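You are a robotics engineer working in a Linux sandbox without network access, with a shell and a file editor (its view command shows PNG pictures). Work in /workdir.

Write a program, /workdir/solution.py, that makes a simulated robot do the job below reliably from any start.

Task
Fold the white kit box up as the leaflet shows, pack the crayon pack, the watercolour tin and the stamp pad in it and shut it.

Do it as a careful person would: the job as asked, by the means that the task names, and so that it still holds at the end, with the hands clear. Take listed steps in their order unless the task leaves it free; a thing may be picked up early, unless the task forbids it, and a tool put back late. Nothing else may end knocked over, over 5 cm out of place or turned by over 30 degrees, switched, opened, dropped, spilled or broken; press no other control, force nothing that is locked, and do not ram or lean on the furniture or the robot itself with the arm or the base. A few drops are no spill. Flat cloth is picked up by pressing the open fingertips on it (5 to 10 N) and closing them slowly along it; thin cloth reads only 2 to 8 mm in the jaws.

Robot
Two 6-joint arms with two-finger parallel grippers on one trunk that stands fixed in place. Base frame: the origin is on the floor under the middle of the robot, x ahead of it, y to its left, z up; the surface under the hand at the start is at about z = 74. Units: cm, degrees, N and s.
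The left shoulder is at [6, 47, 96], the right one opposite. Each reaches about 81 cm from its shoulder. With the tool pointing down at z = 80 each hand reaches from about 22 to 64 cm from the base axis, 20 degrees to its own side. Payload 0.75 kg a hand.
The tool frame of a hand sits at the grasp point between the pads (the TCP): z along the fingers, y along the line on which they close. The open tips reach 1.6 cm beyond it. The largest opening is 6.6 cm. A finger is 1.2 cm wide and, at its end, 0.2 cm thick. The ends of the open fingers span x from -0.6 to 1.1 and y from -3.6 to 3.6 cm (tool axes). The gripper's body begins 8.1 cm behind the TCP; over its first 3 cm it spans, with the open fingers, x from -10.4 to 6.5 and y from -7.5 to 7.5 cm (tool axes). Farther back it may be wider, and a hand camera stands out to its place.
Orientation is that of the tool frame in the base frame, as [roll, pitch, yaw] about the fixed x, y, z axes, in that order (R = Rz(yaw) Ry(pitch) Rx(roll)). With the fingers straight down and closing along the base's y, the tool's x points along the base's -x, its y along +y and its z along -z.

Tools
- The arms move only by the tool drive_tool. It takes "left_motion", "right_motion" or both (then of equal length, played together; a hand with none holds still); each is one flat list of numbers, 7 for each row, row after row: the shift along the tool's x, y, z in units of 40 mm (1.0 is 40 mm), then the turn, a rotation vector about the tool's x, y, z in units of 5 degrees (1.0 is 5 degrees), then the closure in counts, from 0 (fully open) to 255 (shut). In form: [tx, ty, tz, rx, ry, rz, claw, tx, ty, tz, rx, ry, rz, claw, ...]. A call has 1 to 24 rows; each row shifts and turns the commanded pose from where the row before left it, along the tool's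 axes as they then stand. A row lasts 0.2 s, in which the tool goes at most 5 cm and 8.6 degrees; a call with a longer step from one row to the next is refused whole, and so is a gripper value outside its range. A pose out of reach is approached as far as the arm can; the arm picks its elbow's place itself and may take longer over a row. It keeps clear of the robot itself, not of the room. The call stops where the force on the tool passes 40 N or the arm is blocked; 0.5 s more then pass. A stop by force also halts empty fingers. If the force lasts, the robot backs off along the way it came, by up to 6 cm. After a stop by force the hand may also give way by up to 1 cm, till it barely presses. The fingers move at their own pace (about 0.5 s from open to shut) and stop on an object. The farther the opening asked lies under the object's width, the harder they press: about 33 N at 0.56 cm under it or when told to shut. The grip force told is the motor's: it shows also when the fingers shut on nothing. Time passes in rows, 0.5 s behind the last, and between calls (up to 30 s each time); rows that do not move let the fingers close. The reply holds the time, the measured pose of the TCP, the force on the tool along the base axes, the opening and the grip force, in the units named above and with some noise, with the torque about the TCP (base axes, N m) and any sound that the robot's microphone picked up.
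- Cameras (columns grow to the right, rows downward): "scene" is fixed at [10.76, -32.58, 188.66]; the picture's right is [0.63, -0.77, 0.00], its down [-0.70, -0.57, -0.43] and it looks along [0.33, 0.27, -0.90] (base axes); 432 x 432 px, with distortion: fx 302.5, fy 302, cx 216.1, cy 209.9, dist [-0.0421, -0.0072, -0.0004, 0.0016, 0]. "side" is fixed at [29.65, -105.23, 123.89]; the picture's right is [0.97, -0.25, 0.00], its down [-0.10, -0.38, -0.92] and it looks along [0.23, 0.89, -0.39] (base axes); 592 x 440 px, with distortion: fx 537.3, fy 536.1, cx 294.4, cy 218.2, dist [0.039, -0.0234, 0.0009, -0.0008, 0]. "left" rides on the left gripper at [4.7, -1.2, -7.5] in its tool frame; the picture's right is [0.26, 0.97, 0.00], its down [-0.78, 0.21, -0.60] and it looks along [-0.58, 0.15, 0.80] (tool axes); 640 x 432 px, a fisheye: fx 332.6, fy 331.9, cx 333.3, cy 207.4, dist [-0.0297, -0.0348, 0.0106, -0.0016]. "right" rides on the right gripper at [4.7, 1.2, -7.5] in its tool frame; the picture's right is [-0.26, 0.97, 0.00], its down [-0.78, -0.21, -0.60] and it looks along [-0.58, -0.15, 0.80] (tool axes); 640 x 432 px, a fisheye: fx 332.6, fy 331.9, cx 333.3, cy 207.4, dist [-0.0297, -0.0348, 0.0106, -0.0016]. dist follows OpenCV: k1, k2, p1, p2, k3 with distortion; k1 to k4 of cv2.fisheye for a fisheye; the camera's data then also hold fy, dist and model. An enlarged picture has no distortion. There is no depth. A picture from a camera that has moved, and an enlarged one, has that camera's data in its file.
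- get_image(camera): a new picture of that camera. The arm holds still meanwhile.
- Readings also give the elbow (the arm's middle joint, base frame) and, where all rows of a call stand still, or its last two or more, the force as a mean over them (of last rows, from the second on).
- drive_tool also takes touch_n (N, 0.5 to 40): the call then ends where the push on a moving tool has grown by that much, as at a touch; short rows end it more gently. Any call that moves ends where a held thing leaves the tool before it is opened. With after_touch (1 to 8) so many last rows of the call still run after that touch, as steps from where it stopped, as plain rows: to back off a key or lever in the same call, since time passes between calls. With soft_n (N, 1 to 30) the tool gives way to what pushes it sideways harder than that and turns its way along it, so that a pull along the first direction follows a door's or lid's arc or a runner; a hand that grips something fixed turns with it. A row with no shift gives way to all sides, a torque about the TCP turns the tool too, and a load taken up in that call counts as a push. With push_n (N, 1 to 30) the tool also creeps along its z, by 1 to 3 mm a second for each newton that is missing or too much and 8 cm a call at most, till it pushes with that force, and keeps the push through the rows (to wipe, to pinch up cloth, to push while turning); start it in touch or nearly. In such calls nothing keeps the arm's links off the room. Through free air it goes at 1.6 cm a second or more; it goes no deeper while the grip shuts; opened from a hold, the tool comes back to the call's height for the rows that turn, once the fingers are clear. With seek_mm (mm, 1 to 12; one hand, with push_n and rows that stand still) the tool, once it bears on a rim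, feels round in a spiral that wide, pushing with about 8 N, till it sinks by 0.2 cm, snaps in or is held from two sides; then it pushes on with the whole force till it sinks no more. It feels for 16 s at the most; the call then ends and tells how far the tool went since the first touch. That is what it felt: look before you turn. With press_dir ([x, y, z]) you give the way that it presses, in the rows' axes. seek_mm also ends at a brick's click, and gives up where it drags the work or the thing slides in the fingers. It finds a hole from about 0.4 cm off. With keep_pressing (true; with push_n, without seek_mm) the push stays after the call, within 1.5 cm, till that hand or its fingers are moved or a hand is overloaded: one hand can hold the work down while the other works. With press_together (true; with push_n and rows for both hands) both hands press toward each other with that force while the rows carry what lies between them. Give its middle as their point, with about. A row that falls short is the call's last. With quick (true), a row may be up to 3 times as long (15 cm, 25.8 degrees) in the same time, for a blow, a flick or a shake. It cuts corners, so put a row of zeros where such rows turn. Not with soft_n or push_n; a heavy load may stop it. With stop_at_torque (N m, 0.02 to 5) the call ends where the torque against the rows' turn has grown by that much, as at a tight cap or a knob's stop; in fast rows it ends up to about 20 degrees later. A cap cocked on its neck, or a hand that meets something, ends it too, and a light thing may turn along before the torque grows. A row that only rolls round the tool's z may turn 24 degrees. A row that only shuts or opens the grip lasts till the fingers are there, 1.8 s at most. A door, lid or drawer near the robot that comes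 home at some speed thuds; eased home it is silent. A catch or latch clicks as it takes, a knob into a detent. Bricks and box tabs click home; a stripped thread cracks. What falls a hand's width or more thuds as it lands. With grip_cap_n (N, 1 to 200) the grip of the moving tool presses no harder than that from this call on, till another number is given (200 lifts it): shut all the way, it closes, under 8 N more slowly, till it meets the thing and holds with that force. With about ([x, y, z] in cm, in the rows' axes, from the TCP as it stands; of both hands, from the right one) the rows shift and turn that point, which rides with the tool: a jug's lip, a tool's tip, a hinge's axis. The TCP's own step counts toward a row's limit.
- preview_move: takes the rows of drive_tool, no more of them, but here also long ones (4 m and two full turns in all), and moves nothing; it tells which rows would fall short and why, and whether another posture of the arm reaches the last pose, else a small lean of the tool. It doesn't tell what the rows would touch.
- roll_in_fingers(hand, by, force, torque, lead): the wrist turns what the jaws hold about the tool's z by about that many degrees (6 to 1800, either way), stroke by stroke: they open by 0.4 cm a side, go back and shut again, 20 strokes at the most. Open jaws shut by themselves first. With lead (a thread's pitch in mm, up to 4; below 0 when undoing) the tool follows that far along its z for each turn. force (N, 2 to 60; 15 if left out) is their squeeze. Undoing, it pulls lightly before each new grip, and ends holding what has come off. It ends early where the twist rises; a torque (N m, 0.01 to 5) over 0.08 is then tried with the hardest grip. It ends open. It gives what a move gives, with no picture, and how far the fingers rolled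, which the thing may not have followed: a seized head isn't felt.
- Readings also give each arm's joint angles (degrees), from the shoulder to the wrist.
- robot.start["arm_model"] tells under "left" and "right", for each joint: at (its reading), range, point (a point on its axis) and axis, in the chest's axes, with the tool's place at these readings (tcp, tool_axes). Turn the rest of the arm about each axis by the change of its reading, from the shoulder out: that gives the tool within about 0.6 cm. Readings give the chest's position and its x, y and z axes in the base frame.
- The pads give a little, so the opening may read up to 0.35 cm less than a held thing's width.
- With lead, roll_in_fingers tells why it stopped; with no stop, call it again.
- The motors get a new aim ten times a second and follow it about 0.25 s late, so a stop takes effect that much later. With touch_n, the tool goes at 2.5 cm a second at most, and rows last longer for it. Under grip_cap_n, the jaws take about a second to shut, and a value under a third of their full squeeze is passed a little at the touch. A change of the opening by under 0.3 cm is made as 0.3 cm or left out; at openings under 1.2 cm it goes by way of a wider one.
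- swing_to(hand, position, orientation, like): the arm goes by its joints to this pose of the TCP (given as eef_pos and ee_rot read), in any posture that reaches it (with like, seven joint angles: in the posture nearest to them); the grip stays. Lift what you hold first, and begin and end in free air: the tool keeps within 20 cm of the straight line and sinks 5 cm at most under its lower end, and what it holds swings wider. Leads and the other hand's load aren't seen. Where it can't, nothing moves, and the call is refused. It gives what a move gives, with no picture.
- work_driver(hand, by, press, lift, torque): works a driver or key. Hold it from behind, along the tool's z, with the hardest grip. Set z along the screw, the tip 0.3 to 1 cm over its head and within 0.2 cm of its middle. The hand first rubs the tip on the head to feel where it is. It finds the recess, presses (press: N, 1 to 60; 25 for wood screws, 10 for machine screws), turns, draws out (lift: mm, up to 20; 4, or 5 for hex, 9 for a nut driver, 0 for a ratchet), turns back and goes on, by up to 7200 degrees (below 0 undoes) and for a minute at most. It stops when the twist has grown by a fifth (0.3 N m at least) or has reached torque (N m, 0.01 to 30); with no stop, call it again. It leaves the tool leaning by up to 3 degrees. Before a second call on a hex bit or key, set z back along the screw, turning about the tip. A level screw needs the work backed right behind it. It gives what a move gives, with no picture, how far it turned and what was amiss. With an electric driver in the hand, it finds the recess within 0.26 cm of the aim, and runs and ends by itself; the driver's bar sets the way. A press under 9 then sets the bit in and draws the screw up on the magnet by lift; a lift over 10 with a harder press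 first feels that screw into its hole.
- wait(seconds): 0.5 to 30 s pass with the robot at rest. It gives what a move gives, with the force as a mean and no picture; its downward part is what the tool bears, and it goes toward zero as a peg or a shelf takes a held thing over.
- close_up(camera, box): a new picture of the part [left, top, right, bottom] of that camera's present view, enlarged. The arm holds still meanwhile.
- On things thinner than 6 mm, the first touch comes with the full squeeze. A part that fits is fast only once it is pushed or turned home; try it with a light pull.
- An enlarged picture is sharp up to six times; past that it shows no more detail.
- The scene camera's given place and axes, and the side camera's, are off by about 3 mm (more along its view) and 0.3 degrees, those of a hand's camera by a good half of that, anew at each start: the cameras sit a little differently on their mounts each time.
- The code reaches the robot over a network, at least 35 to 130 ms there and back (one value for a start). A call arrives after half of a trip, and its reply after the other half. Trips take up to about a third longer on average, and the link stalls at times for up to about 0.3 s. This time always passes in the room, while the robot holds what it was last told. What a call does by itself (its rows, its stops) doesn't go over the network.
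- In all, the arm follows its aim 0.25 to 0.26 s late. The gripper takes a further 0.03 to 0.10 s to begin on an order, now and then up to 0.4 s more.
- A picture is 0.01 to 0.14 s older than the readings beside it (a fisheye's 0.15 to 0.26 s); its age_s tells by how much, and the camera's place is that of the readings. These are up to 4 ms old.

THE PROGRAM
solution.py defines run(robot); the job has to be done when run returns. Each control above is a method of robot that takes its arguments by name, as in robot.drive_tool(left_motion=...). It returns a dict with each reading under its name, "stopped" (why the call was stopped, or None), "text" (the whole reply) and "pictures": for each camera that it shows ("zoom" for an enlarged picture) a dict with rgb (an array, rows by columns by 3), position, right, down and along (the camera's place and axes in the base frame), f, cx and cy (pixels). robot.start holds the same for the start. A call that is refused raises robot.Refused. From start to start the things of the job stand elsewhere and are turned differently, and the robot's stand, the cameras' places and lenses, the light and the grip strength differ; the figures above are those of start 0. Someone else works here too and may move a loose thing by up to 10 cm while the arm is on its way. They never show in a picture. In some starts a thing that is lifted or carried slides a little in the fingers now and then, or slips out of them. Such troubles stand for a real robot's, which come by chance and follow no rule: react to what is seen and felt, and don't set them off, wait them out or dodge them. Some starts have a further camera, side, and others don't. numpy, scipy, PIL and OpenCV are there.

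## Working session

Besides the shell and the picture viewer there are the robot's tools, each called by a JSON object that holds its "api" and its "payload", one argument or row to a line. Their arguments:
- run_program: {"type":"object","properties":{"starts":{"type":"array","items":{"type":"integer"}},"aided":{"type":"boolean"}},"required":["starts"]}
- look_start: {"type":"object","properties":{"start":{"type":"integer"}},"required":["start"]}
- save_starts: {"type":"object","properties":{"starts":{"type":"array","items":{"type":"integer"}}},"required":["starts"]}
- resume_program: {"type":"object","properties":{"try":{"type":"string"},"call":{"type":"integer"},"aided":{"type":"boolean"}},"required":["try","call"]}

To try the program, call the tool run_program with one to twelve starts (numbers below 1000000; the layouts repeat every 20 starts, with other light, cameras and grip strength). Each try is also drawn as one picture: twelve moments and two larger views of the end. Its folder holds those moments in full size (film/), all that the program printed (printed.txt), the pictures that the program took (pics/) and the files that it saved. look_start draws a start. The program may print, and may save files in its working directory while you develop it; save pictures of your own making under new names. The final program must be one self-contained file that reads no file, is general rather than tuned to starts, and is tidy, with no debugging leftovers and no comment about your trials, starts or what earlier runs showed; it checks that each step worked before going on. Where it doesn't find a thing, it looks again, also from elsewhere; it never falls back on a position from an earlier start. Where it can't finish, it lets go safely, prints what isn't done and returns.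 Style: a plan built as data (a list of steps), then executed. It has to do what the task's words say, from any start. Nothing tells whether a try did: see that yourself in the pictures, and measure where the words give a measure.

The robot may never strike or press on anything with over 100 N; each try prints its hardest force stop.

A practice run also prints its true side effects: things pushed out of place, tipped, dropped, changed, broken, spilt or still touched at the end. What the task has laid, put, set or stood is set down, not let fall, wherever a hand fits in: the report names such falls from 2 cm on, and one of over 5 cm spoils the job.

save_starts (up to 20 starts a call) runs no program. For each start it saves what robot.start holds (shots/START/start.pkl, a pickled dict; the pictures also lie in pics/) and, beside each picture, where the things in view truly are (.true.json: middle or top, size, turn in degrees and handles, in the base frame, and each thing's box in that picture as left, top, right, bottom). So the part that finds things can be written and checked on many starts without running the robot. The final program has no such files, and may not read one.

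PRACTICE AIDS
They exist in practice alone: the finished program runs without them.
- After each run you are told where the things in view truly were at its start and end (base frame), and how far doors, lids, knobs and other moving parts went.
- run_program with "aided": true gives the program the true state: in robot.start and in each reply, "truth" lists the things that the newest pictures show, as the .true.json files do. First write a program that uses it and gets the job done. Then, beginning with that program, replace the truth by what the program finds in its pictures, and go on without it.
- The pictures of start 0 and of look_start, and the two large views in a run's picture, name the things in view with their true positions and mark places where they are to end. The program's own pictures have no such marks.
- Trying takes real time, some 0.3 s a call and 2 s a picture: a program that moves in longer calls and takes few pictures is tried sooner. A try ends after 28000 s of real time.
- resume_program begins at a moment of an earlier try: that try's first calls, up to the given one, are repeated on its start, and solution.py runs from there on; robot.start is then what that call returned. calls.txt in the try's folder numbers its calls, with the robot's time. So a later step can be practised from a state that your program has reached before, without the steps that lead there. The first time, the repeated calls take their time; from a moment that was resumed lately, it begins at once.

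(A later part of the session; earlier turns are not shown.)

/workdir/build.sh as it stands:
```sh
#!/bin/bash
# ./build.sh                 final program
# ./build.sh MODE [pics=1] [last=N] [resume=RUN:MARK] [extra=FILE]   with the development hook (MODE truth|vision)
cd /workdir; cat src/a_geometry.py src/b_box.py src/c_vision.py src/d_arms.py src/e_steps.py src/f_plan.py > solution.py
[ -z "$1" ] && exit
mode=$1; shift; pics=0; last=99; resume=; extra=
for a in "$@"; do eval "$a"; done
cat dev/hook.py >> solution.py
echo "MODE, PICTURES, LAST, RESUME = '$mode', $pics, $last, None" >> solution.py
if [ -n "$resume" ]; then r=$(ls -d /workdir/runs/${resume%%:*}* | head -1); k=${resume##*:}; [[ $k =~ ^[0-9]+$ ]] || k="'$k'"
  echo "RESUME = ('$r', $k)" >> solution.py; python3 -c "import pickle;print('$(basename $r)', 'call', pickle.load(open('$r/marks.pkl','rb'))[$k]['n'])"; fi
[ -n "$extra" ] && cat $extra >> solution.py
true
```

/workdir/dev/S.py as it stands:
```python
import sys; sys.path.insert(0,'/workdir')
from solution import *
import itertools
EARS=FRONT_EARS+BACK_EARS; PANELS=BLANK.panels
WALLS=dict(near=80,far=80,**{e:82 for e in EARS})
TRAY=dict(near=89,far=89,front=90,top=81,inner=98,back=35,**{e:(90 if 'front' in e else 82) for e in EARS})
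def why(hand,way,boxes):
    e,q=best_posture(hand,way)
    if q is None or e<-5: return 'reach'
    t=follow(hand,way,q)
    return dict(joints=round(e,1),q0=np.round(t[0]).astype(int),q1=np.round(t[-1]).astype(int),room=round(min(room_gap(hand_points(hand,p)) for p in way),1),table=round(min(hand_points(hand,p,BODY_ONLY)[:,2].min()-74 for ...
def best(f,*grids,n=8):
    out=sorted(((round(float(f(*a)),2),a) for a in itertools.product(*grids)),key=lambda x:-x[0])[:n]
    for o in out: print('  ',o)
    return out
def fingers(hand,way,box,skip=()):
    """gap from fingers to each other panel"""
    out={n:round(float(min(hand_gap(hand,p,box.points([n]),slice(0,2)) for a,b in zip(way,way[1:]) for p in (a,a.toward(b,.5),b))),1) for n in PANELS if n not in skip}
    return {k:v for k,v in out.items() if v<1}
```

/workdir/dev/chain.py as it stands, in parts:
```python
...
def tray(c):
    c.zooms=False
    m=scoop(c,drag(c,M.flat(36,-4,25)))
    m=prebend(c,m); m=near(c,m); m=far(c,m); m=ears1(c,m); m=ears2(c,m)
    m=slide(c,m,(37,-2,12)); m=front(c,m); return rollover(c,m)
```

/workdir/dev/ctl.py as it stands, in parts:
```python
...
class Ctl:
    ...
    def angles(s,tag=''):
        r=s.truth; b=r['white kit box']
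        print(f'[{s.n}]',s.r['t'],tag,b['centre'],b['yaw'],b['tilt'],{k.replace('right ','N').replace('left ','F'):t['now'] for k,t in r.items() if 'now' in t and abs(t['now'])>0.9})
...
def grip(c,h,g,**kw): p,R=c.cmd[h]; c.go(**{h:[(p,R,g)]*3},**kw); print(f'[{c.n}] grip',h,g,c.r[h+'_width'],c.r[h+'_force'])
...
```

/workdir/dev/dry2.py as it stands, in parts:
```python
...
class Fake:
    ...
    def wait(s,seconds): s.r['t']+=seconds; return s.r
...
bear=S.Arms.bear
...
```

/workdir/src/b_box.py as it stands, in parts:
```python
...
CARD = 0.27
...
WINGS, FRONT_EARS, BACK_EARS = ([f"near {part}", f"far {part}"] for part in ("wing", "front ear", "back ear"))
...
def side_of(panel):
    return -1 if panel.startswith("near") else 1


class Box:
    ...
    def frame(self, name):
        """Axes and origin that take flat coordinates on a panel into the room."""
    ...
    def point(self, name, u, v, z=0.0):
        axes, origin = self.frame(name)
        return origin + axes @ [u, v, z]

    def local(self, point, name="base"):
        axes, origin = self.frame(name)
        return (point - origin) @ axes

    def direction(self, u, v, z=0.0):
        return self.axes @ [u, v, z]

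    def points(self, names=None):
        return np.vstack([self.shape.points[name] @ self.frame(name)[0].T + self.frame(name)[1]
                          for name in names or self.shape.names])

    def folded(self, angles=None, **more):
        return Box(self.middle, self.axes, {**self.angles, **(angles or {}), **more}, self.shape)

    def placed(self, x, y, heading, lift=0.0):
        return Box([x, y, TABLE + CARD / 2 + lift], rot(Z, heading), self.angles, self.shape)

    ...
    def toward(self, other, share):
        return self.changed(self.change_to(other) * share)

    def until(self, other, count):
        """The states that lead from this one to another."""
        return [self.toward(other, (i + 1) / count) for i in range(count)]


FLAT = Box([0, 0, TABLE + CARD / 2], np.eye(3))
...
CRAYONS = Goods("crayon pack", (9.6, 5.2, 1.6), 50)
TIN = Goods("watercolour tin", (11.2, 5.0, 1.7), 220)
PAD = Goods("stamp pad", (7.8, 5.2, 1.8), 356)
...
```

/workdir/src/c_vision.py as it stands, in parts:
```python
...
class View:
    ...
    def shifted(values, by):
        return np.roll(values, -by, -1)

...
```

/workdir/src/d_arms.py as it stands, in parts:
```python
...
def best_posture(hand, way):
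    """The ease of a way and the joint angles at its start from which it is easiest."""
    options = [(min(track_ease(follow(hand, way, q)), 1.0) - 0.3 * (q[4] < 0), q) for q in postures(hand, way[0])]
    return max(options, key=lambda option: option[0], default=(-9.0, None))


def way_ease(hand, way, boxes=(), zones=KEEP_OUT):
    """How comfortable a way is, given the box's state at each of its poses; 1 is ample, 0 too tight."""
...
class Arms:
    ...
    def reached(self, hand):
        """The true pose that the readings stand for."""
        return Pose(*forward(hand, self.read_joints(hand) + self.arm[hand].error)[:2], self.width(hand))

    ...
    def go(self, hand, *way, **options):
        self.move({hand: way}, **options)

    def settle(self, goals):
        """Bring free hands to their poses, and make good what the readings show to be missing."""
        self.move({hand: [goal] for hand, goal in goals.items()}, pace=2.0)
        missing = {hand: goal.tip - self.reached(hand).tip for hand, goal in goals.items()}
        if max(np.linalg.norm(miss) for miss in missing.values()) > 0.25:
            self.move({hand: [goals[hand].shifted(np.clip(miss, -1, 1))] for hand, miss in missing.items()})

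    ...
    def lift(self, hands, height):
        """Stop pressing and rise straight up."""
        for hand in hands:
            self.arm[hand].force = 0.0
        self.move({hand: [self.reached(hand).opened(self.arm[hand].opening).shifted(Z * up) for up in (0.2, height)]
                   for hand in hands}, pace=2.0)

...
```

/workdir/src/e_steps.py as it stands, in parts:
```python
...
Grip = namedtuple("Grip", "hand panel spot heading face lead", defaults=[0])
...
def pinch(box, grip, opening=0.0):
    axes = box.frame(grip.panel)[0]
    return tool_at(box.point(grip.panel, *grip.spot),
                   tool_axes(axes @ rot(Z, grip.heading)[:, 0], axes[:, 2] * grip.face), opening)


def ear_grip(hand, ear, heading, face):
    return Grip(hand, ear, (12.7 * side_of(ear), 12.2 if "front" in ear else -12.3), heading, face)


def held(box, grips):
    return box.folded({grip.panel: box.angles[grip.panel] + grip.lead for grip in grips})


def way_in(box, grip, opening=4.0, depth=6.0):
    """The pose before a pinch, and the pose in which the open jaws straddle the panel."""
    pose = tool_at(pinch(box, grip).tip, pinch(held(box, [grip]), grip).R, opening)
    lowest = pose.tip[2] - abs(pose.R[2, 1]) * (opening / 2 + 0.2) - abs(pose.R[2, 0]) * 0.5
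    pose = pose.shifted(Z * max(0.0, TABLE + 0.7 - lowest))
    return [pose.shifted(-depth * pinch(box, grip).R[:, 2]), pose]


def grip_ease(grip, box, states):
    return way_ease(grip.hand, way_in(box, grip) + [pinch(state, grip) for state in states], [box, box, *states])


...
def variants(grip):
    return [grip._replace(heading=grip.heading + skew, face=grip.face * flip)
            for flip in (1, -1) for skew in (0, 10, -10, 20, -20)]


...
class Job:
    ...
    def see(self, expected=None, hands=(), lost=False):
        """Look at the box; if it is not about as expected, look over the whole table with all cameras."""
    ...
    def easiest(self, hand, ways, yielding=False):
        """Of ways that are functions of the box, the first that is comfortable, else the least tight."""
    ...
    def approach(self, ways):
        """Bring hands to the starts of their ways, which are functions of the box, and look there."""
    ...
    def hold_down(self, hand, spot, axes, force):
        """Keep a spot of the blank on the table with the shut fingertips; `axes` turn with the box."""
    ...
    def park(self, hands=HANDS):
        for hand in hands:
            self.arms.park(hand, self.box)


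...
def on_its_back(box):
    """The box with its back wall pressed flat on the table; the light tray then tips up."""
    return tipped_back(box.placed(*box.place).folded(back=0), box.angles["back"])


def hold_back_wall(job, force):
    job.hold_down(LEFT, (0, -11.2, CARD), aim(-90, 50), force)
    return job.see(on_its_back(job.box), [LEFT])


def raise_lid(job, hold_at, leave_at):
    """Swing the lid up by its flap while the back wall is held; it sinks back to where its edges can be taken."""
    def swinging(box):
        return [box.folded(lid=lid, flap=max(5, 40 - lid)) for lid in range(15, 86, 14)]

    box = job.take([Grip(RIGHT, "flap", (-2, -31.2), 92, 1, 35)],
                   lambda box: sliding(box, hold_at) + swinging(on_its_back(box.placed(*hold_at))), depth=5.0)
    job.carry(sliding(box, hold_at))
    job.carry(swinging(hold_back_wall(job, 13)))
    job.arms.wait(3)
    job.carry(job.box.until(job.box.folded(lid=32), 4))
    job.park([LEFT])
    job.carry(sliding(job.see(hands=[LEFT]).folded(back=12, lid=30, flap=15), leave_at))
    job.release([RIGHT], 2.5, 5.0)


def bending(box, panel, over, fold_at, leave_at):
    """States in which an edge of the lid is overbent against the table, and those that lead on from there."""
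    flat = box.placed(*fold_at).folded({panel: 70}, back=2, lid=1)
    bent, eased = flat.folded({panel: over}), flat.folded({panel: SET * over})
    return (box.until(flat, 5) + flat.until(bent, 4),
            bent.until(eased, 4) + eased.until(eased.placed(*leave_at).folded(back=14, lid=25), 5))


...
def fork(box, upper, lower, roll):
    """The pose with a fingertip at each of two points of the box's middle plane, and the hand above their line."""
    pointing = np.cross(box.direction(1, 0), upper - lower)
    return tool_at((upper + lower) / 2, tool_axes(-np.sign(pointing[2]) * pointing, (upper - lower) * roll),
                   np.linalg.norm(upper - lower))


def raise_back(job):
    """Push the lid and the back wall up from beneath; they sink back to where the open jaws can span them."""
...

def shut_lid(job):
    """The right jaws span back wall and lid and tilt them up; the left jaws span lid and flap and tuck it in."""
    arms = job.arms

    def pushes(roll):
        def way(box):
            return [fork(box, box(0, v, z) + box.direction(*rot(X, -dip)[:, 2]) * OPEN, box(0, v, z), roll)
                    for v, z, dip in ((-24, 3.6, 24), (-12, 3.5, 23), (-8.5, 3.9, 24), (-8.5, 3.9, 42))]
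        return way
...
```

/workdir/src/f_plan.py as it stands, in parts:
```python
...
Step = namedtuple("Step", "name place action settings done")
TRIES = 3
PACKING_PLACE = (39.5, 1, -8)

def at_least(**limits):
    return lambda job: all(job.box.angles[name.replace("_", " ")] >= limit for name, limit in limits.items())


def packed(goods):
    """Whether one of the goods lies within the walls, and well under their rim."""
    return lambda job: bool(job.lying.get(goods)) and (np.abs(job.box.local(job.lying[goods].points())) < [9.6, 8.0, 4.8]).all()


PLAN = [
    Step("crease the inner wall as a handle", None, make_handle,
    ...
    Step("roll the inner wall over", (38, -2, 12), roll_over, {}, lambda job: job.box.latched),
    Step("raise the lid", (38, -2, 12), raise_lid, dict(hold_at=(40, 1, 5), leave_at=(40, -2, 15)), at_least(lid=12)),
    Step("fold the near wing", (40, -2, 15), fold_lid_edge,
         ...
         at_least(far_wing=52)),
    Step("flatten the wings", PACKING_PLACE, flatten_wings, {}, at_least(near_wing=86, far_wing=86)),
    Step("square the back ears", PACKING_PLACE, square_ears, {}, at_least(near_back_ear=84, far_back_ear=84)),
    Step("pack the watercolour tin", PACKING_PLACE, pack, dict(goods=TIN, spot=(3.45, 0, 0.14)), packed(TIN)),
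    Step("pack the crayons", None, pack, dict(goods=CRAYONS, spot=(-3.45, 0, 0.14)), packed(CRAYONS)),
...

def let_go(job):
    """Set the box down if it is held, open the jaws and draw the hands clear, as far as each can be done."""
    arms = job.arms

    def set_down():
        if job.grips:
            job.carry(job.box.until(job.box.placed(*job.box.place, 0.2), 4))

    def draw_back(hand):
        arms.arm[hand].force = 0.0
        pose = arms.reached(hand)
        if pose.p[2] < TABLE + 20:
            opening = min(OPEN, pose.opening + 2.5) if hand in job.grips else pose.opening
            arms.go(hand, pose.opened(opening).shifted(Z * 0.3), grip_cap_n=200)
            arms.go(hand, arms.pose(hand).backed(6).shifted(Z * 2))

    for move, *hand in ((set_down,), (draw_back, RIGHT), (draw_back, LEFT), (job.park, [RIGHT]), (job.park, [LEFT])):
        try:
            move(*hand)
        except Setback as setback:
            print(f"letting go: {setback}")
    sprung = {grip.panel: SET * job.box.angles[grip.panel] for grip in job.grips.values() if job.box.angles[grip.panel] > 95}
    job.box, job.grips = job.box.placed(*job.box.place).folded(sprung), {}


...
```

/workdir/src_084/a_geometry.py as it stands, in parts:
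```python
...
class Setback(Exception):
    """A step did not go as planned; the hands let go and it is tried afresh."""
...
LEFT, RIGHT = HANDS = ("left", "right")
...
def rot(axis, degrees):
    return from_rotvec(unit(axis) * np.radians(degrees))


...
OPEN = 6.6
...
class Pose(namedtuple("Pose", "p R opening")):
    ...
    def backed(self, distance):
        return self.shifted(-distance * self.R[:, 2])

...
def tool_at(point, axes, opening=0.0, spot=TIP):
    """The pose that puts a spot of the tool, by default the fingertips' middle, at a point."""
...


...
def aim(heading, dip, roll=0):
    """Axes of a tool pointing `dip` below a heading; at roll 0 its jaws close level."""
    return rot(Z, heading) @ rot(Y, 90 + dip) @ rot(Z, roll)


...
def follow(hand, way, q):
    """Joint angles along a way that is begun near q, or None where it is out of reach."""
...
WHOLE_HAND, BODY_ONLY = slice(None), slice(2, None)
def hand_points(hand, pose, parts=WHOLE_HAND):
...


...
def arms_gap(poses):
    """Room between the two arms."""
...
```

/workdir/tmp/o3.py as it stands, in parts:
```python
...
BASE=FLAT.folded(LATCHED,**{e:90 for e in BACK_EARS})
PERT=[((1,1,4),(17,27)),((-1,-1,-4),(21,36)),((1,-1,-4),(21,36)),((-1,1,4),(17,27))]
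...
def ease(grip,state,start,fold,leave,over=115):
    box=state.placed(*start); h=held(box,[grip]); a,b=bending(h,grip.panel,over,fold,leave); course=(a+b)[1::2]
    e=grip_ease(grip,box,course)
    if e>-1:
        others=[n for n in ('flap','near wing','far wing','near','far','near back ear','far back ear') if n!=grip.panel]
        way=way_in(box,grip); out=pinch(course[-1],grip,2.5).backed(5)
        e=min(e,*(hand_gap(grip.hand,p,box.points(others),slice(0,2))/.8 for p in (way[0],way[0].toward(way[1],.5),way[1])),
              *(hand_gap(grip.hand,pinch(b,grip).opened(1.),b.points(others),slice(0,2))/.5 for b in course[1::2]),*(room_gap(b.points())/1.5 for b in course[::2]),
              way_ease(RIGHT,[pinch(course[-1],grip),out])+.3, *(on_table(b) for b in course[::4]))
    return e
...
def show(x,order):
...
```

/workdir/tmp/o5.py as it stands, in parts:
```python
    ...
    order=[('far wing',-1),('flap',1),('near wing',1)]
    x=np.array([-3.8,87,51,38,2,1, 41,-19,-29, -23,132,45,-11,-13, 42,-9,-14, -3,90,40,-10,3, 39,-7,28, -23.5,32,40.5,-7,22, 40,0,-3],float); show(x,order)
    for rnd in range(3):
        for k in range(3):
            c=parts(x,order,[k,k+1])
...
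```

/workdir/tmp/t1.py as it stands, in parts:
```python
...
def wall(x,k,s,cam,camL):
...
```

```bash
cd /workdir; python3 - <<'E'
p='src/e_steps.py'; s=open(p).read()
a=s.index('def shut_lid(job')
s=s[:a]+'''def lid_angle(box):
    """How far the lid has come over: 90 is level on the box."""
    return box.angles["back"] + box.angles["lid"] - 90


def span_back(job):
    """The open right jaws span the back wall and the lid, and tilt the one upright and the other over the tray."""
    def pushes(roll):
        def way(box):
            return [fork(box, box(0, v, z) + box.direction(*rot(X, -dip)[:, 2]) * OPEN, box(0, v, z), roll)
                    for v, z, dip in ((-24, 3.6, 24), (-12, 3.5, 23), (-8.5, 3.9, 24), (-8.5, 3.9, 42))]
        return way

    push = job.easiest(RIGHT, [pushes(1), pushes(-1)], yielding=True)
    job.approach({RIGHT: push})
    job.arms.go(RIGHT, *push(job.box)[1:], pace=1.2)
    job.see(job.box.folded(back=90, lid=max(50, lid_angle(job.box))), [LEFT])


def tucking(box, roll):
    """The left jaws span lid and flap till the flap is in; then the lower tip goes down outside the front wall."""
    def top(lid):
        return box.folded(back=90, lid=lid).point("lid", 0, -27.4, -CARD / 2)

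    def side(lid, flap):
        return box.folded(back=90, lid=lid, flap=flap).point("flap", 0, -31.2, -CARD / 2)

    way = [fork(box, top(lid), box(0, v, z), roll) for lid, v, z in ((80, 9.0, 6.0), (85, 9.1, 4.3), (91, 8.4, 2.8))]
    if lid_angle(box) < 75:
        stages = (min(lid_angle(box), 62), 100), (68, 104), (74, 104), (79, 99)
        way = [fork(box, top(lid), side(lid, flap), roll) for lid, flap in stages] + way
    return [way[0].backed(4).shifted(Z * 0.8), way[0].backed(2).shifted(Z * 0.5), *way]


def shut_lid(job):
    """The right hand brings the lid over the tray; the left hand holds the box for that, then tucks the flap in."""
    arms = job.arms

    def check_lid():
        if job.box.angles["back"] < 76 or lid_angle(job.box) < 40:
            raise Setback("the lid has not come over the tray")

    roll = max((1, -1), key=lambda roll: way_ease(LEFT, tucking(job.box.folded(back=90, lid=50), roll)))
    job.hold_down(LEFT, (0, 7.7, 5.6), fork(FLAT, Z - Y, 0 * Z, roll).R, 14)
    if job.box.angles["back"] < 30:
        raise_back(job)
    span_back(job)
    check_lid()
    arms.lift([LEFT], 1.0)
    arms.go(LEFT, *(arms.pose(LEFT).shifted(job.box.direction(0, 6, up)) for up in (1, 10)))
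    job.approach({LEFT: lambda box: tucking(box, roll)})
    check_lid()
    way = tucking(job.box, roll)
    arms.settle({LEFT: way[1]})
    for pose in way[2:]:
        arms.go(LEFT, pose, pace=0.7)
        if (arms.reached(LEFT).tip - pose.tip)[2] > 1.0:
            raise Setback("the lid jams")
    arms.go(RIGHT, arms.pose(RIGHT).shifted(job.box.direction(0, 0.5)))
    arms.bear({LEFT: 8})
    arms.wait(2)
    job.box = job.box.folded(back=88, lid=93, flap=87)
    arms.go(RIGHT, arms.pose(RIGHT).backed(6))
    arms.bear({LEFT: 0})
    arms.go(LEFT, arms.pose(LEFT).backed(6))
    job.park()
    arms.wait(10)
'''
open(p,'w').write(s)

p='src/f_plan.py'; s=open(p).read()
a=s.index('    Step("raise the lid"'); b=s.index('    Step("flatten the wings"')
s=s[:a]+'''    Step("raise the lid", (38, -1, 12), raise_lid, dict(hold_at=(39.5, 3, -3), leave_at=(41.5, -13, -28)), at_least(lid=12)),
    Step("fold the far wing", (41.5, -13, -28), fold_lid_edge,
         dict(grip=Grip(RIGHT, "far wing", (11.4, -21), 131, -1, 10), fold_at=(42, -10, -11), leave_at=(41, -10, -11)),
         at_least(far_wing=52)),
    Step("fold the flap", (41, -10, -11), fold_lid_edge,
         dict(grip=Grip(RIGHT, "flap", (-1, -31.2), 91, 1), fold_at=(39.5, -12, -4), leave_at=(38, -11, 34)),
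         at_least(flap=50)),
    Step("fold the near wing", (38, -11, 34), fold_lid_edge,
         dict(grip=Grip(RIGHT, "near wing", (-11.4, -23.3), 24, 1, 10), fold_at=(39.3, -9, 28), leave_at=PACKING_PLACE),
         at_least(near_wing=52)),
'''+s[b:]
a=s.index('def packed(goods)'); b=s.index('PLAN = [')
s=s[:a]+'''def packing(goods, spot):
    """The step that ends with one of the goods on its spot, lengthwise along v and under the walls' rim."""
    def done(job):
        lying, room = job.lying.get(goods), [goods.size[1] / 2 + 1.7, goods.size[0] / 2 + 2.0, 4.8 - spot[2]]
        return bool(lying) and (np.abs(job.box.local(lying.points()) - spot) < room).all()

    return Step(f"pack the {goods.name}", PACKING_PLACE, pack, dict(goods=goods, spot=spot), done)


'''+s[b:]
a=s.index('    Step("pack the watercolour tin"'); b=s.index(']\n\n\ndef let_go')
s=s[:a]+'''    packing(TIN, (3.45, 0, 0.14)),
    packing(CRAYONS, (-3.45, 0, 0.14)),
    packing(PAD, (0, 0, 1.85)),
    Step("shut the lid", PACKING_PLACE, shut_lid, {}, lambda job: job.box.angles["back"] > 78 and lid_angle(job.box) > 84),
'''+s[b:]
s=s.replace("PACKING_PLACE = (39.5, 1, -8)","PACKING_PLACE = (40, 0, -3)").replace("TRIES = 3","TRIES = 4")
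open(p,'w').write(s)

p='src/e_steps.py'; s=open(p).read()
s=s.replace('''def bending(box, panel, over, fold_at, leave_at):''','''def bending(box, panel, fold_at, leave_at, over=115):''')
open(p,'w').write(s)
E
./build.sh vision && python3 dev/dry2.py 0 | sed -n '/roll the inner/,$p' | cut -c1-150; for j in 1 2 3; do echo JIT $j; JIT=$j python3 dev/dry2.py $j | sed -n '/raise the lid/,$p' | grep -v -e '->' | cut -c1-150; done
```

```text
== roll the inner wall over
   -> [38.  -2.  74.1] th 12 up [0. 0.] front=90 top=82 inner=97 back=13 near=89 NFE=90 NBE=91 far=89 FFE=90 FBE=91 513
== raise the lid
  CLOSE ['carry', 'raise_lid'] {'arms': -1.4}
  CLOSE ['carry', 'raise_lid'] {'arms': -0.3}
   -> [ 41.5 -13.   74.1] th -28 up [0. 0.] front=90 top=82 inner=97 back=12 lid=30 flap=15 near=89 NFE=90 NBE=91 far=89 FFE=90 FBE=91 549
== fold the far wing
   -> [ 41.  -10.   74.1] th -11 up [0. 0.] front=90 top=82 inner=97 back=14 lid=25 flap=15 near=89 NFE=90 NBE=91 far=89 FFE=90 FBE=91 FW=67 575
== fold the flap
   -> [ 38.  -11.   74.1] th 34 up [0. 0.] front=90 top=82 inner=97 back=14 lid=25 flap=67 near=89 NFE=90 NBE=91 far=89 FFE=90 FBE=91 FW=67 601
== fold the near wing
  CHOICE fold_lid_edge 0 ('right', 'near wing', (-11.4, -23.3), 24, 1, 10) 0.39 first 0.39
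  CLOSE ['carry', 'fold_lid_edge'] {'right ease': -0.1}
   -> [40.   0.  74.1] th -3 up [0. 0.] front=90 top=82 inner=97 back=14 lid=25 flap=67 near=89 NFE=90 NBE=91 NW=67 far=89 FFE=90 FBE=91 FW=67 632
== flatten the wings
  CHOICE flatten_wings 7  -0.09 first -1.7
   -> [40.  -0.2 74.1] th -3 up [0. 0.] front=90 top=82 inner=97 back=14 lid=8 flap=67 near=89 NFE=90 NBE=91 NW=100 far=89 FFE=90 FBE=91 FW=100 706
== square the back ears
   -> [40.  -0.2 74.1] th -3 up [0. 0.] front=90 top=82 inner=97 back=14 lid=8 flap=67 near=89 NFE=90 NBE=91 NW=100 far=89 FFE=90 FBE=91 FW=100 719
== pack the watercolour tin
   -> [40.  -0.2 74.1] th -3 up [0. 0.] front=90 top=82 inner=97 back=14 lid=8 flap=67 near=89 NFE=90 NBE=91 NW=100 far=89 FFE=90 FBE=91 FW=100 737
== pack the crayon pack
   -> [40.  -0.2 74.1] th -3 up [0. 0.] front=90 top=82 inner=97 back=14 lid=8 flap=67 near=89 NFE=90 NBE=91 NW=100 far=89 FFE=90 FBE=91 FW=100 754
== pack the stamp pad
   -> [40.  -0.2 74.1] th -3 up [0. 0.] front=90 top=82 inner=97 back=14 lid=8 flap=67 near=89 NFE=90 NBE=91 NW=100 far=89 FFE=90 FBE=91 FW=100 772
== shut the lid
   -> [40.  -0.2 74.1] th -3 up [0. 0.] front=90 top=82 inner=97 back=88 lid=93 flap=87 near=89 NFE=90 NBE=91 NW=100 far=89 FFE=90 FBE=91 FW=100 850
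END [40.  -0.2 74.1] th -3 up [0. 0.] front=90 top=82 inner=97 back=88 lid=93 flap=87 near=89 NFE=90 NBE=91 NW=100 far=89 FFE=90 FBE=91 FW=100 real 7

JIT 1
== raise the lid
  CLOSE ['carry', 'raise_lid'] {'arms': -1.0}
  CLOSE ['carry', 'raise_lid'] {'arms': -1.0}
== fold the far wing
== fold the flap
== fold the near wing
  CHOICE fold_lid_edge 0 ('right', 'near wing', (-11.4, -23.3), 24, 1, 10) 0.39 first 0.39
  CLOSE ['carry', 'fold_lid_edge'] {'right ease': -0.1}
== flatten the wings
  CHOICE flatten_wings 23  0.13 first -1.67
== square the back ears
== pack the watercolour tin
== pack the crayon pack
== pack the stamp pad
== shut the lid
END [38.4  2.2 74.1] th -0 up [0. 0.] front=90 top=82 inner=97 back=88 lid=93 flap=80 near=89 NFE=90 NBE=89 NW=105 far=89 FFE=90 FBE=91 FW=98 real 7

JIT 2
== raise the lid
  CLOSE ['carry', 'raise_lid'] {'arms': -1.3}
  CLOSE ['carry', 'raise_lid'] {'arms': -0.1}
== fold the far wing
== fold the flap
== fold the near wing
  CHOICE fold_lid_edge 0 ('right', 'near wing', (-11.4, -23.3), 24, 1, 10) 0.39 first 0.39
  CLOSE ['carry', 'fold_lid_edge'] {'right ease': -0.1}
== flatten the wings
  CHOICE flatten_wings 10  0.67 first -1.25
== square the back ears
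== pack the watercolour tin
== pack the crayon pack
== pack the stamp pad
== shut the lid
END [40.2 -0.6 74.1] th -5 up [0. 0.] front=90 top=82 inner=97 back=89 lid=87 flap=82 near=89 NFE=90 NBE=91 NW=105 far=89 FFE=90 FBE=94 FW=106 real 7

JIT 3
== raise the lid
Traceback (most recent call last):
  File "/workdir/dev/dry2.py", line 59, in dry_step
    step.action(job,**step.settings)
    ~~~~~~~~~~~^^^^^^^^^^^^^^^^^^^^^
  File "/workdir/solution.py", line 1604, in raise_lid
    job.carry(swinging(hold_back_wall(job, 13)))
    ~~~~~~~~~^^^^^^^^^^^^^^^^^^^^^^^^^^^^^^^^^^^
  File "/workdir/solution.py", line 1249, in carry
    self.arms.move(ways, pace)
    ~~~~~~~~~~~~~~^^^^^^^^^^^^
  File "/workdir/solution.py", line 988, in move
    raise Setback(f"a way is beyond the {hand} arm's joints")
sol.Setback: a way is beyond the right arm's joints
    {'hand': 'right', 'q': None, 'joints': {'right': array([ 55.12,  57.01,  12.83,  -7.49, 123.89,  54.96])}} 
```

```bash
cd /workdir; python3 - <<'E'
p='src/e_steps.py'; s=open(p).read()
a=s.index('def hold_back_wall'); b=s.index('def raise_lid')
s=s[:a]+'''def hold_back_wall(job, force):
    """Press the back wall flat; a lid whose flap is pinched then stands the steeper."""
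    job.hold_down(LEFT, (0, -11.2, CARD), aim(-90, 50), force)
    lid = job.box.angles["lid"] + (1.35 * job.box.angles["back"] if job.grips else 0)
    return job.see(on_its_back(job.box).folded(lid=lid), [LEFT])


'''+s[b:]
open(p,'w').write(s)
E
./build.sh vision && python3 dev/dry2.py 0 | sed -n '/raise the lid/,/far wing/p' | cut -c1-150; ./build.sh; cat > tmp/o6.py <<'E'
import sys; sys.path.insert(0,'tmp')
from o3 import *
g=Grip(RIGHT,'near wing',(-11.4,-23.3),24,1,10)
for b,l in ((14,25),(24,31)):
  box=BASE.placed(38,-11,34).folded({'far wing':62,'flap':60},back=b,lid=l); h=held(box,[g]); a,bb=bending(h,g.panel,(39.3,-9,28),(40,0,-3))
  way=way_in(box,g)+[pinch(s,g) for s in a+bb]; e,q=best_posture(RIGHT,way); print(e); print(follow(RIGHT,way,q).round().astype(int).T); print([round(float(hand_points(RIGHT,p,BODY_ONLY)[:,2].min()-74),1) for p in way])
E
python3 tmp/o6.py
```

```text
== raise the lid
   -> [ 41.5 -13.   74.1] th -28 up [0. 0.] front=90 top=82 inner=97 back=12 lid=30 flap=15 near=89 NFE=90 NBE=91 far=89 FFE=90 FBE=91 549
== fold the far wing
0.3922108401221307
[[ -22   -7   -2    2    4    5    5    7    9   11   12   11    9    7
     4   14   28   43   56   65]
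 [  22   27   21   17   16   18   23   26   31   37   45   36   30   25
    23   14    8    6    9   16]
 [ 154  149  150  147  142  134  124  115  105   94   82   95  107  117
   127  135  139  137  129  116]
 [ 109  124  130  127  110   77   52   34   23   17   14   18   24   37
    59   59   17  -30  -34  -30]
 [  66   65   54   40   29   27   35   44   56   69   83   68   54   42
    34   20   11   21   38   55]
 [-120 -121 -106  -87  -56  -14   18   42   57   67   75   66   55   37
     9   21   78  141  158  164]]
[6.1, 4.5, 5.2, 6.0, 7.0, 7.1, 7.1, 9.0, 9.7, 8.2, 6.2, 8.3, 9.8, 8.6, 6.5, 8.8, 10.8, 12.6, 13.7, 14.7]
0.3922108401221315
[[ -11    4    9   10    9    7    5    7    9   11   12   11    9    7
     4   14   28   43   56   65]
 [   6   15   12   10   11   15   23   26   31   37   45   36   30   25
    23   14    8    6    9   16]
 [ 163  156  155  150  144  135  124  115  105   94   82   95  107  117
   127  135  139  137  129  116]
 [ 124  141  147  143  117   75   52   34   23   17   14   18   24   37
    59   59   17  -30  -34  -30]
 [  59   58   46   32   22   23   35   44   56   69   83   68   54   42
    34   20   11   21   38   55]
 [-131 -135 -120 -100  -63  -12   18   42   57   67   75   66   55   37
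     9   21   78  141  158  164]]
[10.9, 8.9, 8.5, 8.4, 8.5, 8.2, 7.1, 9.0, 9.7, 8.2, 6.2, 8.3, 9.8, 8.6, 6.5, 8.8, 10.8, 12.6, 13.7, 14.7]
```

```bash
cd /workdir; python3 - <<'E'
p='/workdir/tmp/o3.py'; s=open(p).read()
s=s.replace("a,b=bending(h,grip.panel,over,fold,leave); course=(a+b)[1::2]\n    e=grip_ease(grip,box,course)","a,b=bending(h,grip.panel,fold,leave,over); course=(a+b)[1::2]\n    w=way_in(box,grip)+[pinch(s,grip) for s in a+b]; e=best_posture(RIGHT,[w[0]]+[r for p,q in zip(w,w[1:]) for r in (p.toward(q,.5),q)])[0]\n    if e>-1: e=min(e,grip_ease(grip,box,course))")
s=s.replace("        e=grip_ease(grip,box,course)\n        if e>-1:\n            L=","        w=[pinch(b,grip) for b in h.until(h.placed(*hold),6)+sw+sw[-1].until(h.placed(*hold).folded(back=12,lid=30,flap=15),4)+h.placed(*hold).folded(back=12,lid=30,flap=15).until(h.placed(*leave).folded(back=12,lid=30,flap=15),8)]\n        e=min(grip_ease(grip,box,course),best_posture(RIGHT,w)[0])\n        if e>-1:\n            L=")
open(p,'w').write(s)
E
cat > tmp/o7.py <<'E'
import sys; sys.path.insert(0,'tmp')
from o3 import *
def pushes(box,roll): return [fork(box, box(0, v, z) + box.direction(*rot(X, -dip)[:, 2]) * OPEN, box(0, v, z), roll) for v, z, dip in ((-24, 3.6, 24), (-12, 3.5, 23), (-8.5, 3.9, 24), (-8.5, 3.9, 42))]
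def rb(box,roll):
    spots = [(box(0, -34, 4.5), 33), (box(0, -25.5, 3.0), 33)]
    spots += [(box.folded(back=back, lid=lid).point("lid", 0, -13.47 - out, -0.3), dip) for back, lid, out, dip in ((20, 24, 9.8, 5), (50, 28, 9.9, 8), (78, 33, 10.1, 22),(91, 36, 10.2, 32), (91, 50, 10.4, 38))]
    return [tool_at(spot, aim(box.heading + 90, dip, roll)) for spot, dip in spots]
def strokes(box,wing,turn,dip,roll):
    side, lid = side_of(wing), box.angles["lid"]
    level = lid + np.degrees(np.arcsin(box.frame("lid")[0][2, 1]))
    spots = [box.point("lid", 13.3 * side, -22, 3.2) + Z * up for up in (5, 0)]
    spots += [box.folded({wing: angle}, lid=lid).point(wing, 12.35 * side, -22, -0.35) for lid, angle in ((lid, 95), (lid, 124), (level, 138), (level, 155), (level, 171))]
    return [tool_at(spot, aim(box.heading + 90 + turn * side, dip, roll)) for spot in spots]
def fine(w): return [w[0]]+[r for p,q in zip(w,w[1:]) for r in (p.toward(q,.5),q)]
def ev(place):
    box=BASE.placed(*place).folded({'near wing':98,'far wing':98},back=20,lid=6,flap=62); t=on_its_back(box)
    return dict(tuck=max(way_ease(LEFT,fine([tool_at(box(0,7.7,5.6),rot(Z,box.heading)@fork(FLAT,Z-Y,0*Z,r).R)]+tucking(box.folded(back=90,lid=50),r))) for r in(1,-1)),
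      span=max(way_ease(RIGHT,fine(pushes(box,r))) for r in(1,-1)), rb=max(way_ease(RIGHT,fine(rb(box,r))) for r in(90,-90)),
      nw=max(way_ease(RIGHT,strokes(t,'near wing',*a)) for a in itertools.product((10,-5,-20),(70,80),(0,))), fw=max(way_ease(RIGHT,strokes(t,'far wing',*a)) for a in itertools.product((10,-5,25),(70,80),(180,))),
      pack=min(way_ease(LEFT,[tool_at(box(u,0,z),aim(box.heading-90,74)) for z in (8,.5)]) for u in (3.45,-3.45)),
      hold=way_ease(LEFT,[tool_at(box(0,-11.2,z),aim(box.heading-90,50)) for z in (8,.3)]))
if __name__=='__main__':
    P=Pool(2); G=list(itertools.product((37,40,43),(-6,-3,0,3),(-10,0,10,20)))
    for pl,r in zip(G,P.map(ev,G)): print(pl,' '.join(f'{k}{v:.1f}' for k,v in r.items() if v<.95))
E
python3 tmp/o7.py
```

```text
(37, -6, -10) nw0.2 pack0.1 hold-0.4
(37, -6, 0) pack0.6 hold-0.3
(37, -6, 10) tuck0.9 pack0.9 hold-0.2
(37, -6, 20) tuck0.4 fw-1.1 hold-0.1
(37, -3, -10) nw0.2 hold0.5
(37, -3, 0) hold0.6
(37, -3, 10) hold0.7
(37, -3, 20) tuck0.4 fw-1.1 hold0.7
(37, 0, -10) nw0.2
(37, 0, 0) 
(37, 0, 10) 
(37, 0, 20) tuck0.5 fw-1.1 hold0.9
(37, 3, -10) nw0.2
(37, 3, 0) 
(37, 3, 10) 
(37, 3, 20) tuck0.6 rb0.9 fw-0.7 hold0.7
(40, -6, -10) pack-9.0 hold-9.0
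(40, -6, 0) pack-9.0 hold-9.0
(40, -6, 10) fw-0.5 pack0.2 hold-9.0
(40, -6, 20) tuck0.5 fw-3.1 pack0.6 hold-9.0
(40, -3, -10) pack0.3 hold-0.0
(40, -3, 0) pack0.7 hold0.1
(40, -3, 10) fw-0.5 hold0.2
(40, -3, 20) tuck0.6 fw-3.4 hold0.2
(40, 0, -10) hold0.7
(40, 0, 0) hold0.8
(40, 0, 10) fw-0.5 hold0.9
(40, 0, 20) tuck0.6 fw-9.0 hold0.9
(40, 3, -10) 
(40, 3, 0) 
(40, 3, 10) fw-0.5
(40, 3, 20) tuck0.7 rb0.7 fw-9.0
(43, -6, -10) pack-9.0 hold-9.0
(43, -6, 0) fw0.3 pack-9.0 hold-9.0
(43, -6, 10) fw-2.5 pack-9.0 hold-9.0
(43, -6, 20) tuck0.6 rb-0.6 fw-9.0 pack-9.0 hold-9.0
(43, -3, -10) pack-9.0 hold-9.0
(43, -3, 0) fw0.3 pack-0.1 hold-0.9
(43, -3, 10) fw-2.5 pack0.4 hold-0.7
(43, -3, 20) tuck0.7 rb-0.6 fw-9.0 pack0.8 hold-0.6
(43, 0, -10) pack0.4 hold0.2
(43, 0, 0) fw0.3 pack0.8 hold0.3
(43, 0, 10) rb0.9 fw-2.5 hold0.4
(43, 0, 20) tuck0.8 rb-0.6 fw-9.0 hold0.4
(43, 3, -10) hold0.8
(43, 3, 0) fw0.3 hold0.9
(43, 3, 10) rb0.9 fw-2.6
(43, 3, 20) tuck0.9 rb-0.6 fw-9.0
```

```bash
cd /workdir; python3 - <<'E'
p='/workdir/tmp/o5.py'; s=open(p).read()
s=s.replace("[-3.8,87,51,38,2,1, 41,-19,-29, -23,132,45,-11,-13, 42,-9,-14, -3,90,40,-10,3, 39,-7,28, -23.5,32,40.5,-7,22, 40,0,-3]","[-2,92,50,38.5,3,-3, 41.5,-13,-28, -21,131,42,-10,-11, 41,-10,-11, -1,91,40,-8,0, 39,-6,24, -23.3,42,41,-3,14, 38.5,2,2]")
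s=s.replace("for rnd in range(3):\n        for k in range(3):","for rnd in range(3):\n        for k in (2,1,0):")
open(p,'w').write(s)
E
time python3 tmp/o5.py
```

```text
[('far wing', -1), ('flap', 1), ('near wing', 1)] {0: 0.81, 1: 0.18, 2: 1.05, 3: 0.44}
  
   [ -2.   92.   50.   38.5   3.   -3.   41.5 -13.  -28. ]
   [-21. 131.  42. -10. -11.  41. -10. -11.]
   [-1. 91. 40. -8.  0. 39. -6. 24.]
   [-23.3  42.   41.   -3.   14.   38.5   2.    2. ]
[('far wing', -1), ('flap', 1), ('near wing', 1)] {0: 0.86, 1: 0.76, 2: 1.04, 3: 0.7}
  
   [ -2.9  84.4  50.6  41.7   3.  -11.1  41.7 -21.7 -24.9]
   [-22.8 132.2  42.2 -10.6  -7.5  44.  -10.3 -10.4]
   [ 0.7 85.5 39.4 -9.8  4.8 42.3 -4.5 23.4]
   [-23.3  40.4  39.6  -1.9  30.   38.5   2.    2. ]
[('far wing', -1), ('flap', 1), ('near wing', 1)] {0: 0.87, 1: 0.85, 2: 1.01, 3: 0.72}
  
   [ -2.2  93.7  50.4  42.8   4.6 -11.3  39.7 -22.1 -26.6]
   [-22.6 134.3  40.7 -14.4   0.4  41.  -14.9  -6.6]
   [-0.3 82.1 41.  -2.1  2.6 41.  -7.  25.8]
   [-23.4  40.5  39.6  -2.6  30.4  38.5   2.    2. ]
[('far wing', -1), ('flap', 1), ('near wing', 1)] {0: 0.84, 1: 0.82, 2: 1.04, 3: 0.75}
  
   [ -3.   93.5  50.7  42.2   4.  -15.9  39.  -18.5 -26.1]
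   [-21.5 130.5  42.2 -15.   -2.2  39.2 -17.5 -10.4]
   [ -0.6  79.3  40.6 -10.3  13.8  40.1  -6.5  27.1]
   [-23.9  39.7  39.   -4.9  31.1  38.5   2.    2. ]
real	3m5.638s
user	5m26.127s
sys	0m0.204s
```

```bash
cd /workdir; cat > tmp/o8.py <<'E'
import sys; sys.path.insert(0,'tmp')
from o3 import *
np.set_printoptions(suppress=True)
order=[('far wing',-1),('flap',1),('near wing',1)]
for x in ([-3,93,50,42,4,-16, 39,-18.5,-26, -21.5,131,42,-15,-2, 39,-17.5,-10, -1,82,40.5,-10,14, 40,-6.5,27, -23.7,40,39,-5,31, 38.5,2,2],
 [-3,93,50,40.5,3.5,-10, 39.5,-18.5,-27, -21.5,131,42,-15,-4, 40,-15,-8, -1,86,40.5,-10,10, 40,-6.5,27, -23.7,40,39,-5,31, 38.5,2,2],
 [-3,93,50,39,3.5,-5, 40,-18,-28, -21.5,131,42,-15,-6, 41,-14,-6, -1,88,40.5,-10,10, 40,-6.5,27, -23.7,40,39,-5,28, 38.5,2,2],
 [-3,93,50,39,3,-10, 39,-17,-28, -21.5,131,42,-15,-4, 42,-15,-4, -1,88,40.5,-10,10, 40,-6.5,27, -23.7,40,39,-5,28, 38,2,0]):
    show(np.array(x,float),order)
E
python3 tmp/o8.py | grep wing
```

```text
[('far wing', -1), ('flap', 1), ('near wing', 1)] {0: 0.81, 1: 0.8, 2: 1.04, 3: 0.74}
[('far wing', -1), ('flap', 1), ('near wing', 1)] {0: 0.81, 1: 0.71, 2: 1.05, 3: 0.74}
[('far wing', -1), ('flap', 1), ('near wing', 1)] {0: 0.81, 1: 0.63, 2: 1.05, 3: 0.69}
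[('far wing', -1), ('flap', 1), ('near wing', 1)] {0: 0.81, 1: 0.39, 2: 1.05, 3: 0.6}
```

```bash
cd /workdir; python3 - <<'E'
p='src/f_plan.py'; s=open(p).read()
a=s.index('    Step("raise the lid"'); b=s.index('    Step("flatten the wings"')
s=s[:a]+'''    Step("raise the lid", (38, -1, 12), raise_lid, dict(hold_at=(40.5, 3.5, -10), leave_at=(39.5, -18.5, -27)), at_least(lid=12)),
    Step("fold the far wing", (39.5, -18.5, -27), fold_lid_edge,
         dict(grip=Grip(RIGHT, "far wing", (11.4, -21.5), 131, -1, 10), fold_at=(42, -15, -4), leave_at=(40, -15, -8)),
         at_least(far_wing=52)),
    Step("fold the flap", (40, -15, -8), fold_lid_edge,
         dict(grip=Grip(RIGHT, "flap", (-1, -31.2), 86, 1), fold_at=(40.5, -10, 10), leave_at=(40, -6.5, 27)),
         at_least(flap=50)),
    Step("fold the near wing", (40, -6.5, 27), fold_lid_edge,
         dict(grip=Grip(RIGHT, "near wing", (-11.4, -23.7), 40, 1, 10), fold_at=(39, -5, 31), leave_at=PACKING_PLACE),
         at_least(near_wing=52)),
'''+s[b:]
s=s.replace("PACKING_PLACE = (40, 0, -3)","PACKING_PLACE = (38.5, 2, 2)")
open(p,'w').write(s)
p='src/e_steps.py'; s=open(p).read()
s=s.replace('Grip(RIGHT, "flap", (-2, -31.2), 92, 1, 35)','Grip(RIGHT, "flap", (-3, -31.2), 93, 1, 35)')
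open(p,'w').write(s)
E
./build.sh vision; for j in 0 1 2 3 4 5 6 7; do echo JIT $j; JIT=$j python3 dev/dry2.py $((j+8)) | sed -n '/raise the lid/,$p' | grep -v -e '->' | awk '/^==/{h=$0;next}{if(h){print h;h=""};print}' | cut -c1-110; done
```

```text
JIT 0
== fold the near wing
  CHOICE fold_lid_edge 4 ('right', 'near wing', (-11.4, -23.7), 20, 1, 10) 0.52 first 0.12
  CLOSE ['carry', 'fold_lid_edge'] {'right ease': -0.0}
== flatten the wings
  CHOICE flatten_wings 7  -0.09 first -1.7
== shut the lid
END [38.5  1.8 74.1] th 2 up [0. 0.] front=90 top=82 inner=97 back=88 lid=93 flap=87 near=89 NFE=90 NBE=91 NW=

JIT 1
== fold the near wing
  CHOICE fold_lid_edge 4 ('right', 'near wing', (-11.4, -23.7), 20, 1, 10) 0.52 first 0.1
  CLOSE ['carry', 'fold_lid_edge'] {'right ease': -0.0}
== flatten the wings
  CHOICE flatten_wings 7  0.18 first -1.69
== shut the lid
END [40.5 -0.7 74.1] th 3 up [0. 0.] front=90 top=82 inner=97 back=88 lid=91 flap=88 near=89 NFE=90 NBE=93 NW=

JIT 2
== fold the near wing
  CHOICE fold_lid_edge 4 ('right', 'near wing', (-11.4, -23.7), 20, 1, 10) 0.52 first 0.06
  CLOSE ['carry', 'fold_lid_edge'] {'right ease': -0.0}
== flatten the wings
  CHOICE flatten_wings 7  -0.25 first -1.68
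== shut the lid
END [40.4  4.5 74.1] th -4 up [0. 0.] front=90 top=82 inner=97 back=84 lid=95 flap=90 near=89 NFE=90 NBE=91 NW

JIT 3
== fold the near wing
  CHOICE fold_lid_edge 4 ('right', 'near wing', (-11.4, -23.7), 20, 1, 10) 0.52 first 0.13
  CLOSE ['carry', 'fold_lid_edge'] {'right ease': -0.0}
== shut the lid
END [40.5  0.7 74.1] th 3 up [0. 0.] front=90 top=82 inner=97 back=90 lid=96 flap=87 near=89 NFE=90 NBE=105 NW

JIT 4
== fold the near wing
  CHOICE fold_lid_edge 4 ('right', 'near wing', (-11.4, -23.7), 20, 1, 10) 0.52 first 0.14
  CLOSE ['carry', 'fold_lid_edge'] {'right ease': -0.0}
== flatten the wings
  CHOICE flatten_wings 11  0.01 first -1.58
== square the back ears
  CLOSE ['carry', 'square_ears'] {'arms': -0.3}
  CLOSE ['carry', 'square_ears'] {'arms': -0.4}
  CHOICE square_ears 0 ('right', 'far back ear', (12.7, -12.3), 170, 1, 0) -9.0 first -9.0
Traceback (most recent call last):
  File "/workdir/dev/dry2.py", line 59, in dry_step
    step.action(job,**step.settings)
    ~~~~~~~~~~~^^^^^^^^^^^^^^^^^^^^^
  File "/workdir/solution.py", line 1669, in square_ears
    job.carry(folding(job.take([ear_grip(RIGHT, ear, 90 + side_of(ear) * 80, 1)], folding, opening=3.5, depth=
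    ~~~~~~~~~^^^^^^^^^^^^^^^^^^^^^^^^^^^^^^^^^^^^^^^^^^^^^^^^^^^^^^^^^^^^^^^^^^^^^^^^^^^^^^^^^^^^^^^^^^^^^^^^^
  File "/workdir/solution.py", line 1249, in carry
    self.arms.move(ways, pace)
    ~~~~~~~~~~~~~~^^^^^^^^^^^^
  File "/workdir/solution.py", line 988, in move
    raise Setback(f"a way is beyond the {hand} arm's joints")
sol.Setback: a way is beyond the right arm's joints
    {'hand': 'right', 'q': None, 'joints': {'right': array([50.  , 65.77, 31.86, -9.35, 83.04, 90.49])}} 

JIT 5
== raise the lid
  CHOICE raise_lid 2 ('right', 'flap', (-3, -31.2), 83, 1, 35) 1.0 first -0.69
== fold the near wing
  CHOICE fold_lid_edge 4 ('right', 'near wing', (-11.4, -23.7), 20, 1, 10) 0.52 first 0.06
  CLOSE ['carry', 'fold_lid_edge'] {'right ease': -0.0}
== flatten the wings
  CHOICE flatten_wings 23  -0.21 first -1.61
== shut the lid
END [38.4  1.1 74.1] th 1 up [0. 0.] front=90 top=82 inner=97 back=85 lid=93 flap=91 near=89 NFE=90 NBE=95 NW=

JIT 6
== fold the near wing
  CHOICE fold_lid_edge 4 ('right', 'near wing', (-11.4, -23.7), 20, 1, 10) 0.52 first 0.08
  CLOSE ['carry', 'fold_lid_edge'] {'right ease': -0.0}
== flatten the wings
  CHOICE flatten_wings 11  0.05 first -1.68
== shut the lid
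END [39.   3.7 74.1] th 1 up [0. 0.] front=90 top=82 inner=97 back=85 lid=98 flap=84 near=89 NFE=90 NBE=101 NW

JIT 7
== fold the near wing
  CHOICE fold_lid_edge 4 ('right', 'near wing', (-11.4, -23.7), 20, 1, 10) 0.52 first 0.11
  CLOSE ['carry', 'fold_lid_edge'] {'right ease': -0.0}
== flatten the wings
  CHOICE flatten_wings 10  0.8 first -1.25
== square the back ears
  CLOSE ['carry', 'square_ears'] {'arms': -0.4}
  CLOSE ['carry', 'square_ears'] {'arms': -0.4}
== shut the lid
END [35.5  0.9 74.1] th 7 up [0. 0.] front=90 top=82 inner=97 back=92 lid=99 flap=87 near=89 NFE=90 NBE=92 NW=
```

```bash
cd /workdir; ./build.sh; cat > tmp/o9.py <<'E'
import sys; sys.path.insert(0,'tmp')
from o3 import *
g=Grip(RIGHT,'near wing',(-11.4,-23.7),40,1,10)
for b,l in ((14,25),(20,25),(24,31)):
  box=BASE.placed(40,-6.5,27).folded({'far wing':62,'flap':60},back=b,lid=l); h=held(box,[g]); a,bb=bending(h,g.panel,(39,-5,31),(38.5,2,2))
  way=way_in(box,g)+[pinch(s,g) for s in a+bb]; print(why(RIGHT,way,[box,box]+a+bb)); e,q=best_posture(RIGHT,way); print(follow(RIGHT,way,q).round().astype(int).T[3:])
def ev(a):
    ear,place=a; v=[]
    for p,_ in PERT:
        box=BASE.placed(*(np.array(place)+p)).folded({'near wing':98,'far wing':98,ear:80},back=20,lid=6,flap=62); st=box.until(box.folded({ear:158}),6)
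        L=tool_at(box(0,7.7,5.5),aim(box.heading-90,45))
        v.append(min(way_ease(LEFT,[L.shifted(Z*8),L]),max(min(grip_ease(g,box,st),arms_gap({LEFT:L,RIGHT:pinch(st[-1],g)})/2.5) for g in variants(ear_grip(RIGHT,ear,90+side_of(ear)*80,1))[:3])))
    return round(float(min(v)),2)
if __name__=='__main__':
  P=Pool(2)
  for ear in BACK_EARS:
    G=[(ear,p) for p in itertools.product((36,38.5,41),(-6,-2,2),(-30,-20,-10,0,10,20))]
    print(ear,sorted(zip(P.map(ev,G),[g[1] for g in G]))[::-1][:10])
E
python3 tmp/o9.py
```

```text
{'joints': np.float64(0.7), 'q0': array([-11,  12, 151, 103,  54, -98]), 'q1': array([ 58,   8, 125, -22,  36, 148]), 'room': np.float64(2.2), 'table': np.float64(4.2), 'box': np.float64(0.1)}
[[ 103  118  113  101   84   67   54   43   35   30   27   31   36   46
    58   62   62   38   -8  -22]
 [  54   52   45   40   40   45   54   60   69   79   91   78   67   58
    53   40   27   17   21   36]
 [ -98 -103  -83  -59  -32   -6   14   33   48   60   71   60   46   29
     8   11   24   62  122  148]]
{'joints': np.float64(0.7), 'q0': array([ -5,   4, 153, 106,  47, -97]), 'q1': array([ 58,   8, 125, -22,  36, 148]), 'room': np.float64(2.2), 'table': np.float64(4.2), 'box': np.float64(0.1)}
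[[ 106  123  117  102   83   66   54   43   35   30   27   31   36   46
    58   62   62   38   -8  -22]
 [  47   45   39   36   37   43   54   60   69   79   91   78   67   58
    53   40   27   17   21   36]
 [ -97 -105  -85  -59  -30   -5   14   33   48   60   71   60   46   29
     8   11   24   62  122  148]]
{'joints': np.float64(0.7), 'q0': array([  6,  -8, 156, 112,  33, -97]), 'q1': array([ 58,   8, 125, -22,  36, 148]), 'room': np.float64(2.2), 'table': np.float64(4.2), 'box': np.float64(0.1)}
[[ 112  134  124  105   82   65   54   43   35   30   27   31   36   46
    58   62   62   38   -8  -22]
 [  33   33   30   29   32   42   54   60   69   79   91   78   67   58
    53   40   27   17   21   36]
 [ -97 -113  -90  -60  -29   -4   14   33   48   60   71   60   46   29
     8   11   24   62  122  148]]
near back ear [(0.78, (41, 2, 10)), (0.78, (41, 2, 0)), (0.78, (41, 2, -10)), (0.78, (41, 2, -20)), (0.78, (41, 2, -30)), (0.78, (41, -2, 10)), (0.78, (41, -2, 0)), (0.78, (41, -2, -10)), (0.78, (41, -2, -20)), (0.78, (41, -6, 10))]
far back ear [(1.0, (41, -6, -10)), (1.0, (41, -6, -20)), (1.0, (38.5, 2, -30)), (1.0, (38.5, -2, -20)), (1.0, (38.5, -2, -30)), (1.0, (38.5, -6, 0)), (1.0, (38.5, -6, -10)), (1.0, (38.5, -6, -20)), (1.0, (36, 2, -20)), (1.0, (36, 2, -30))]
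```

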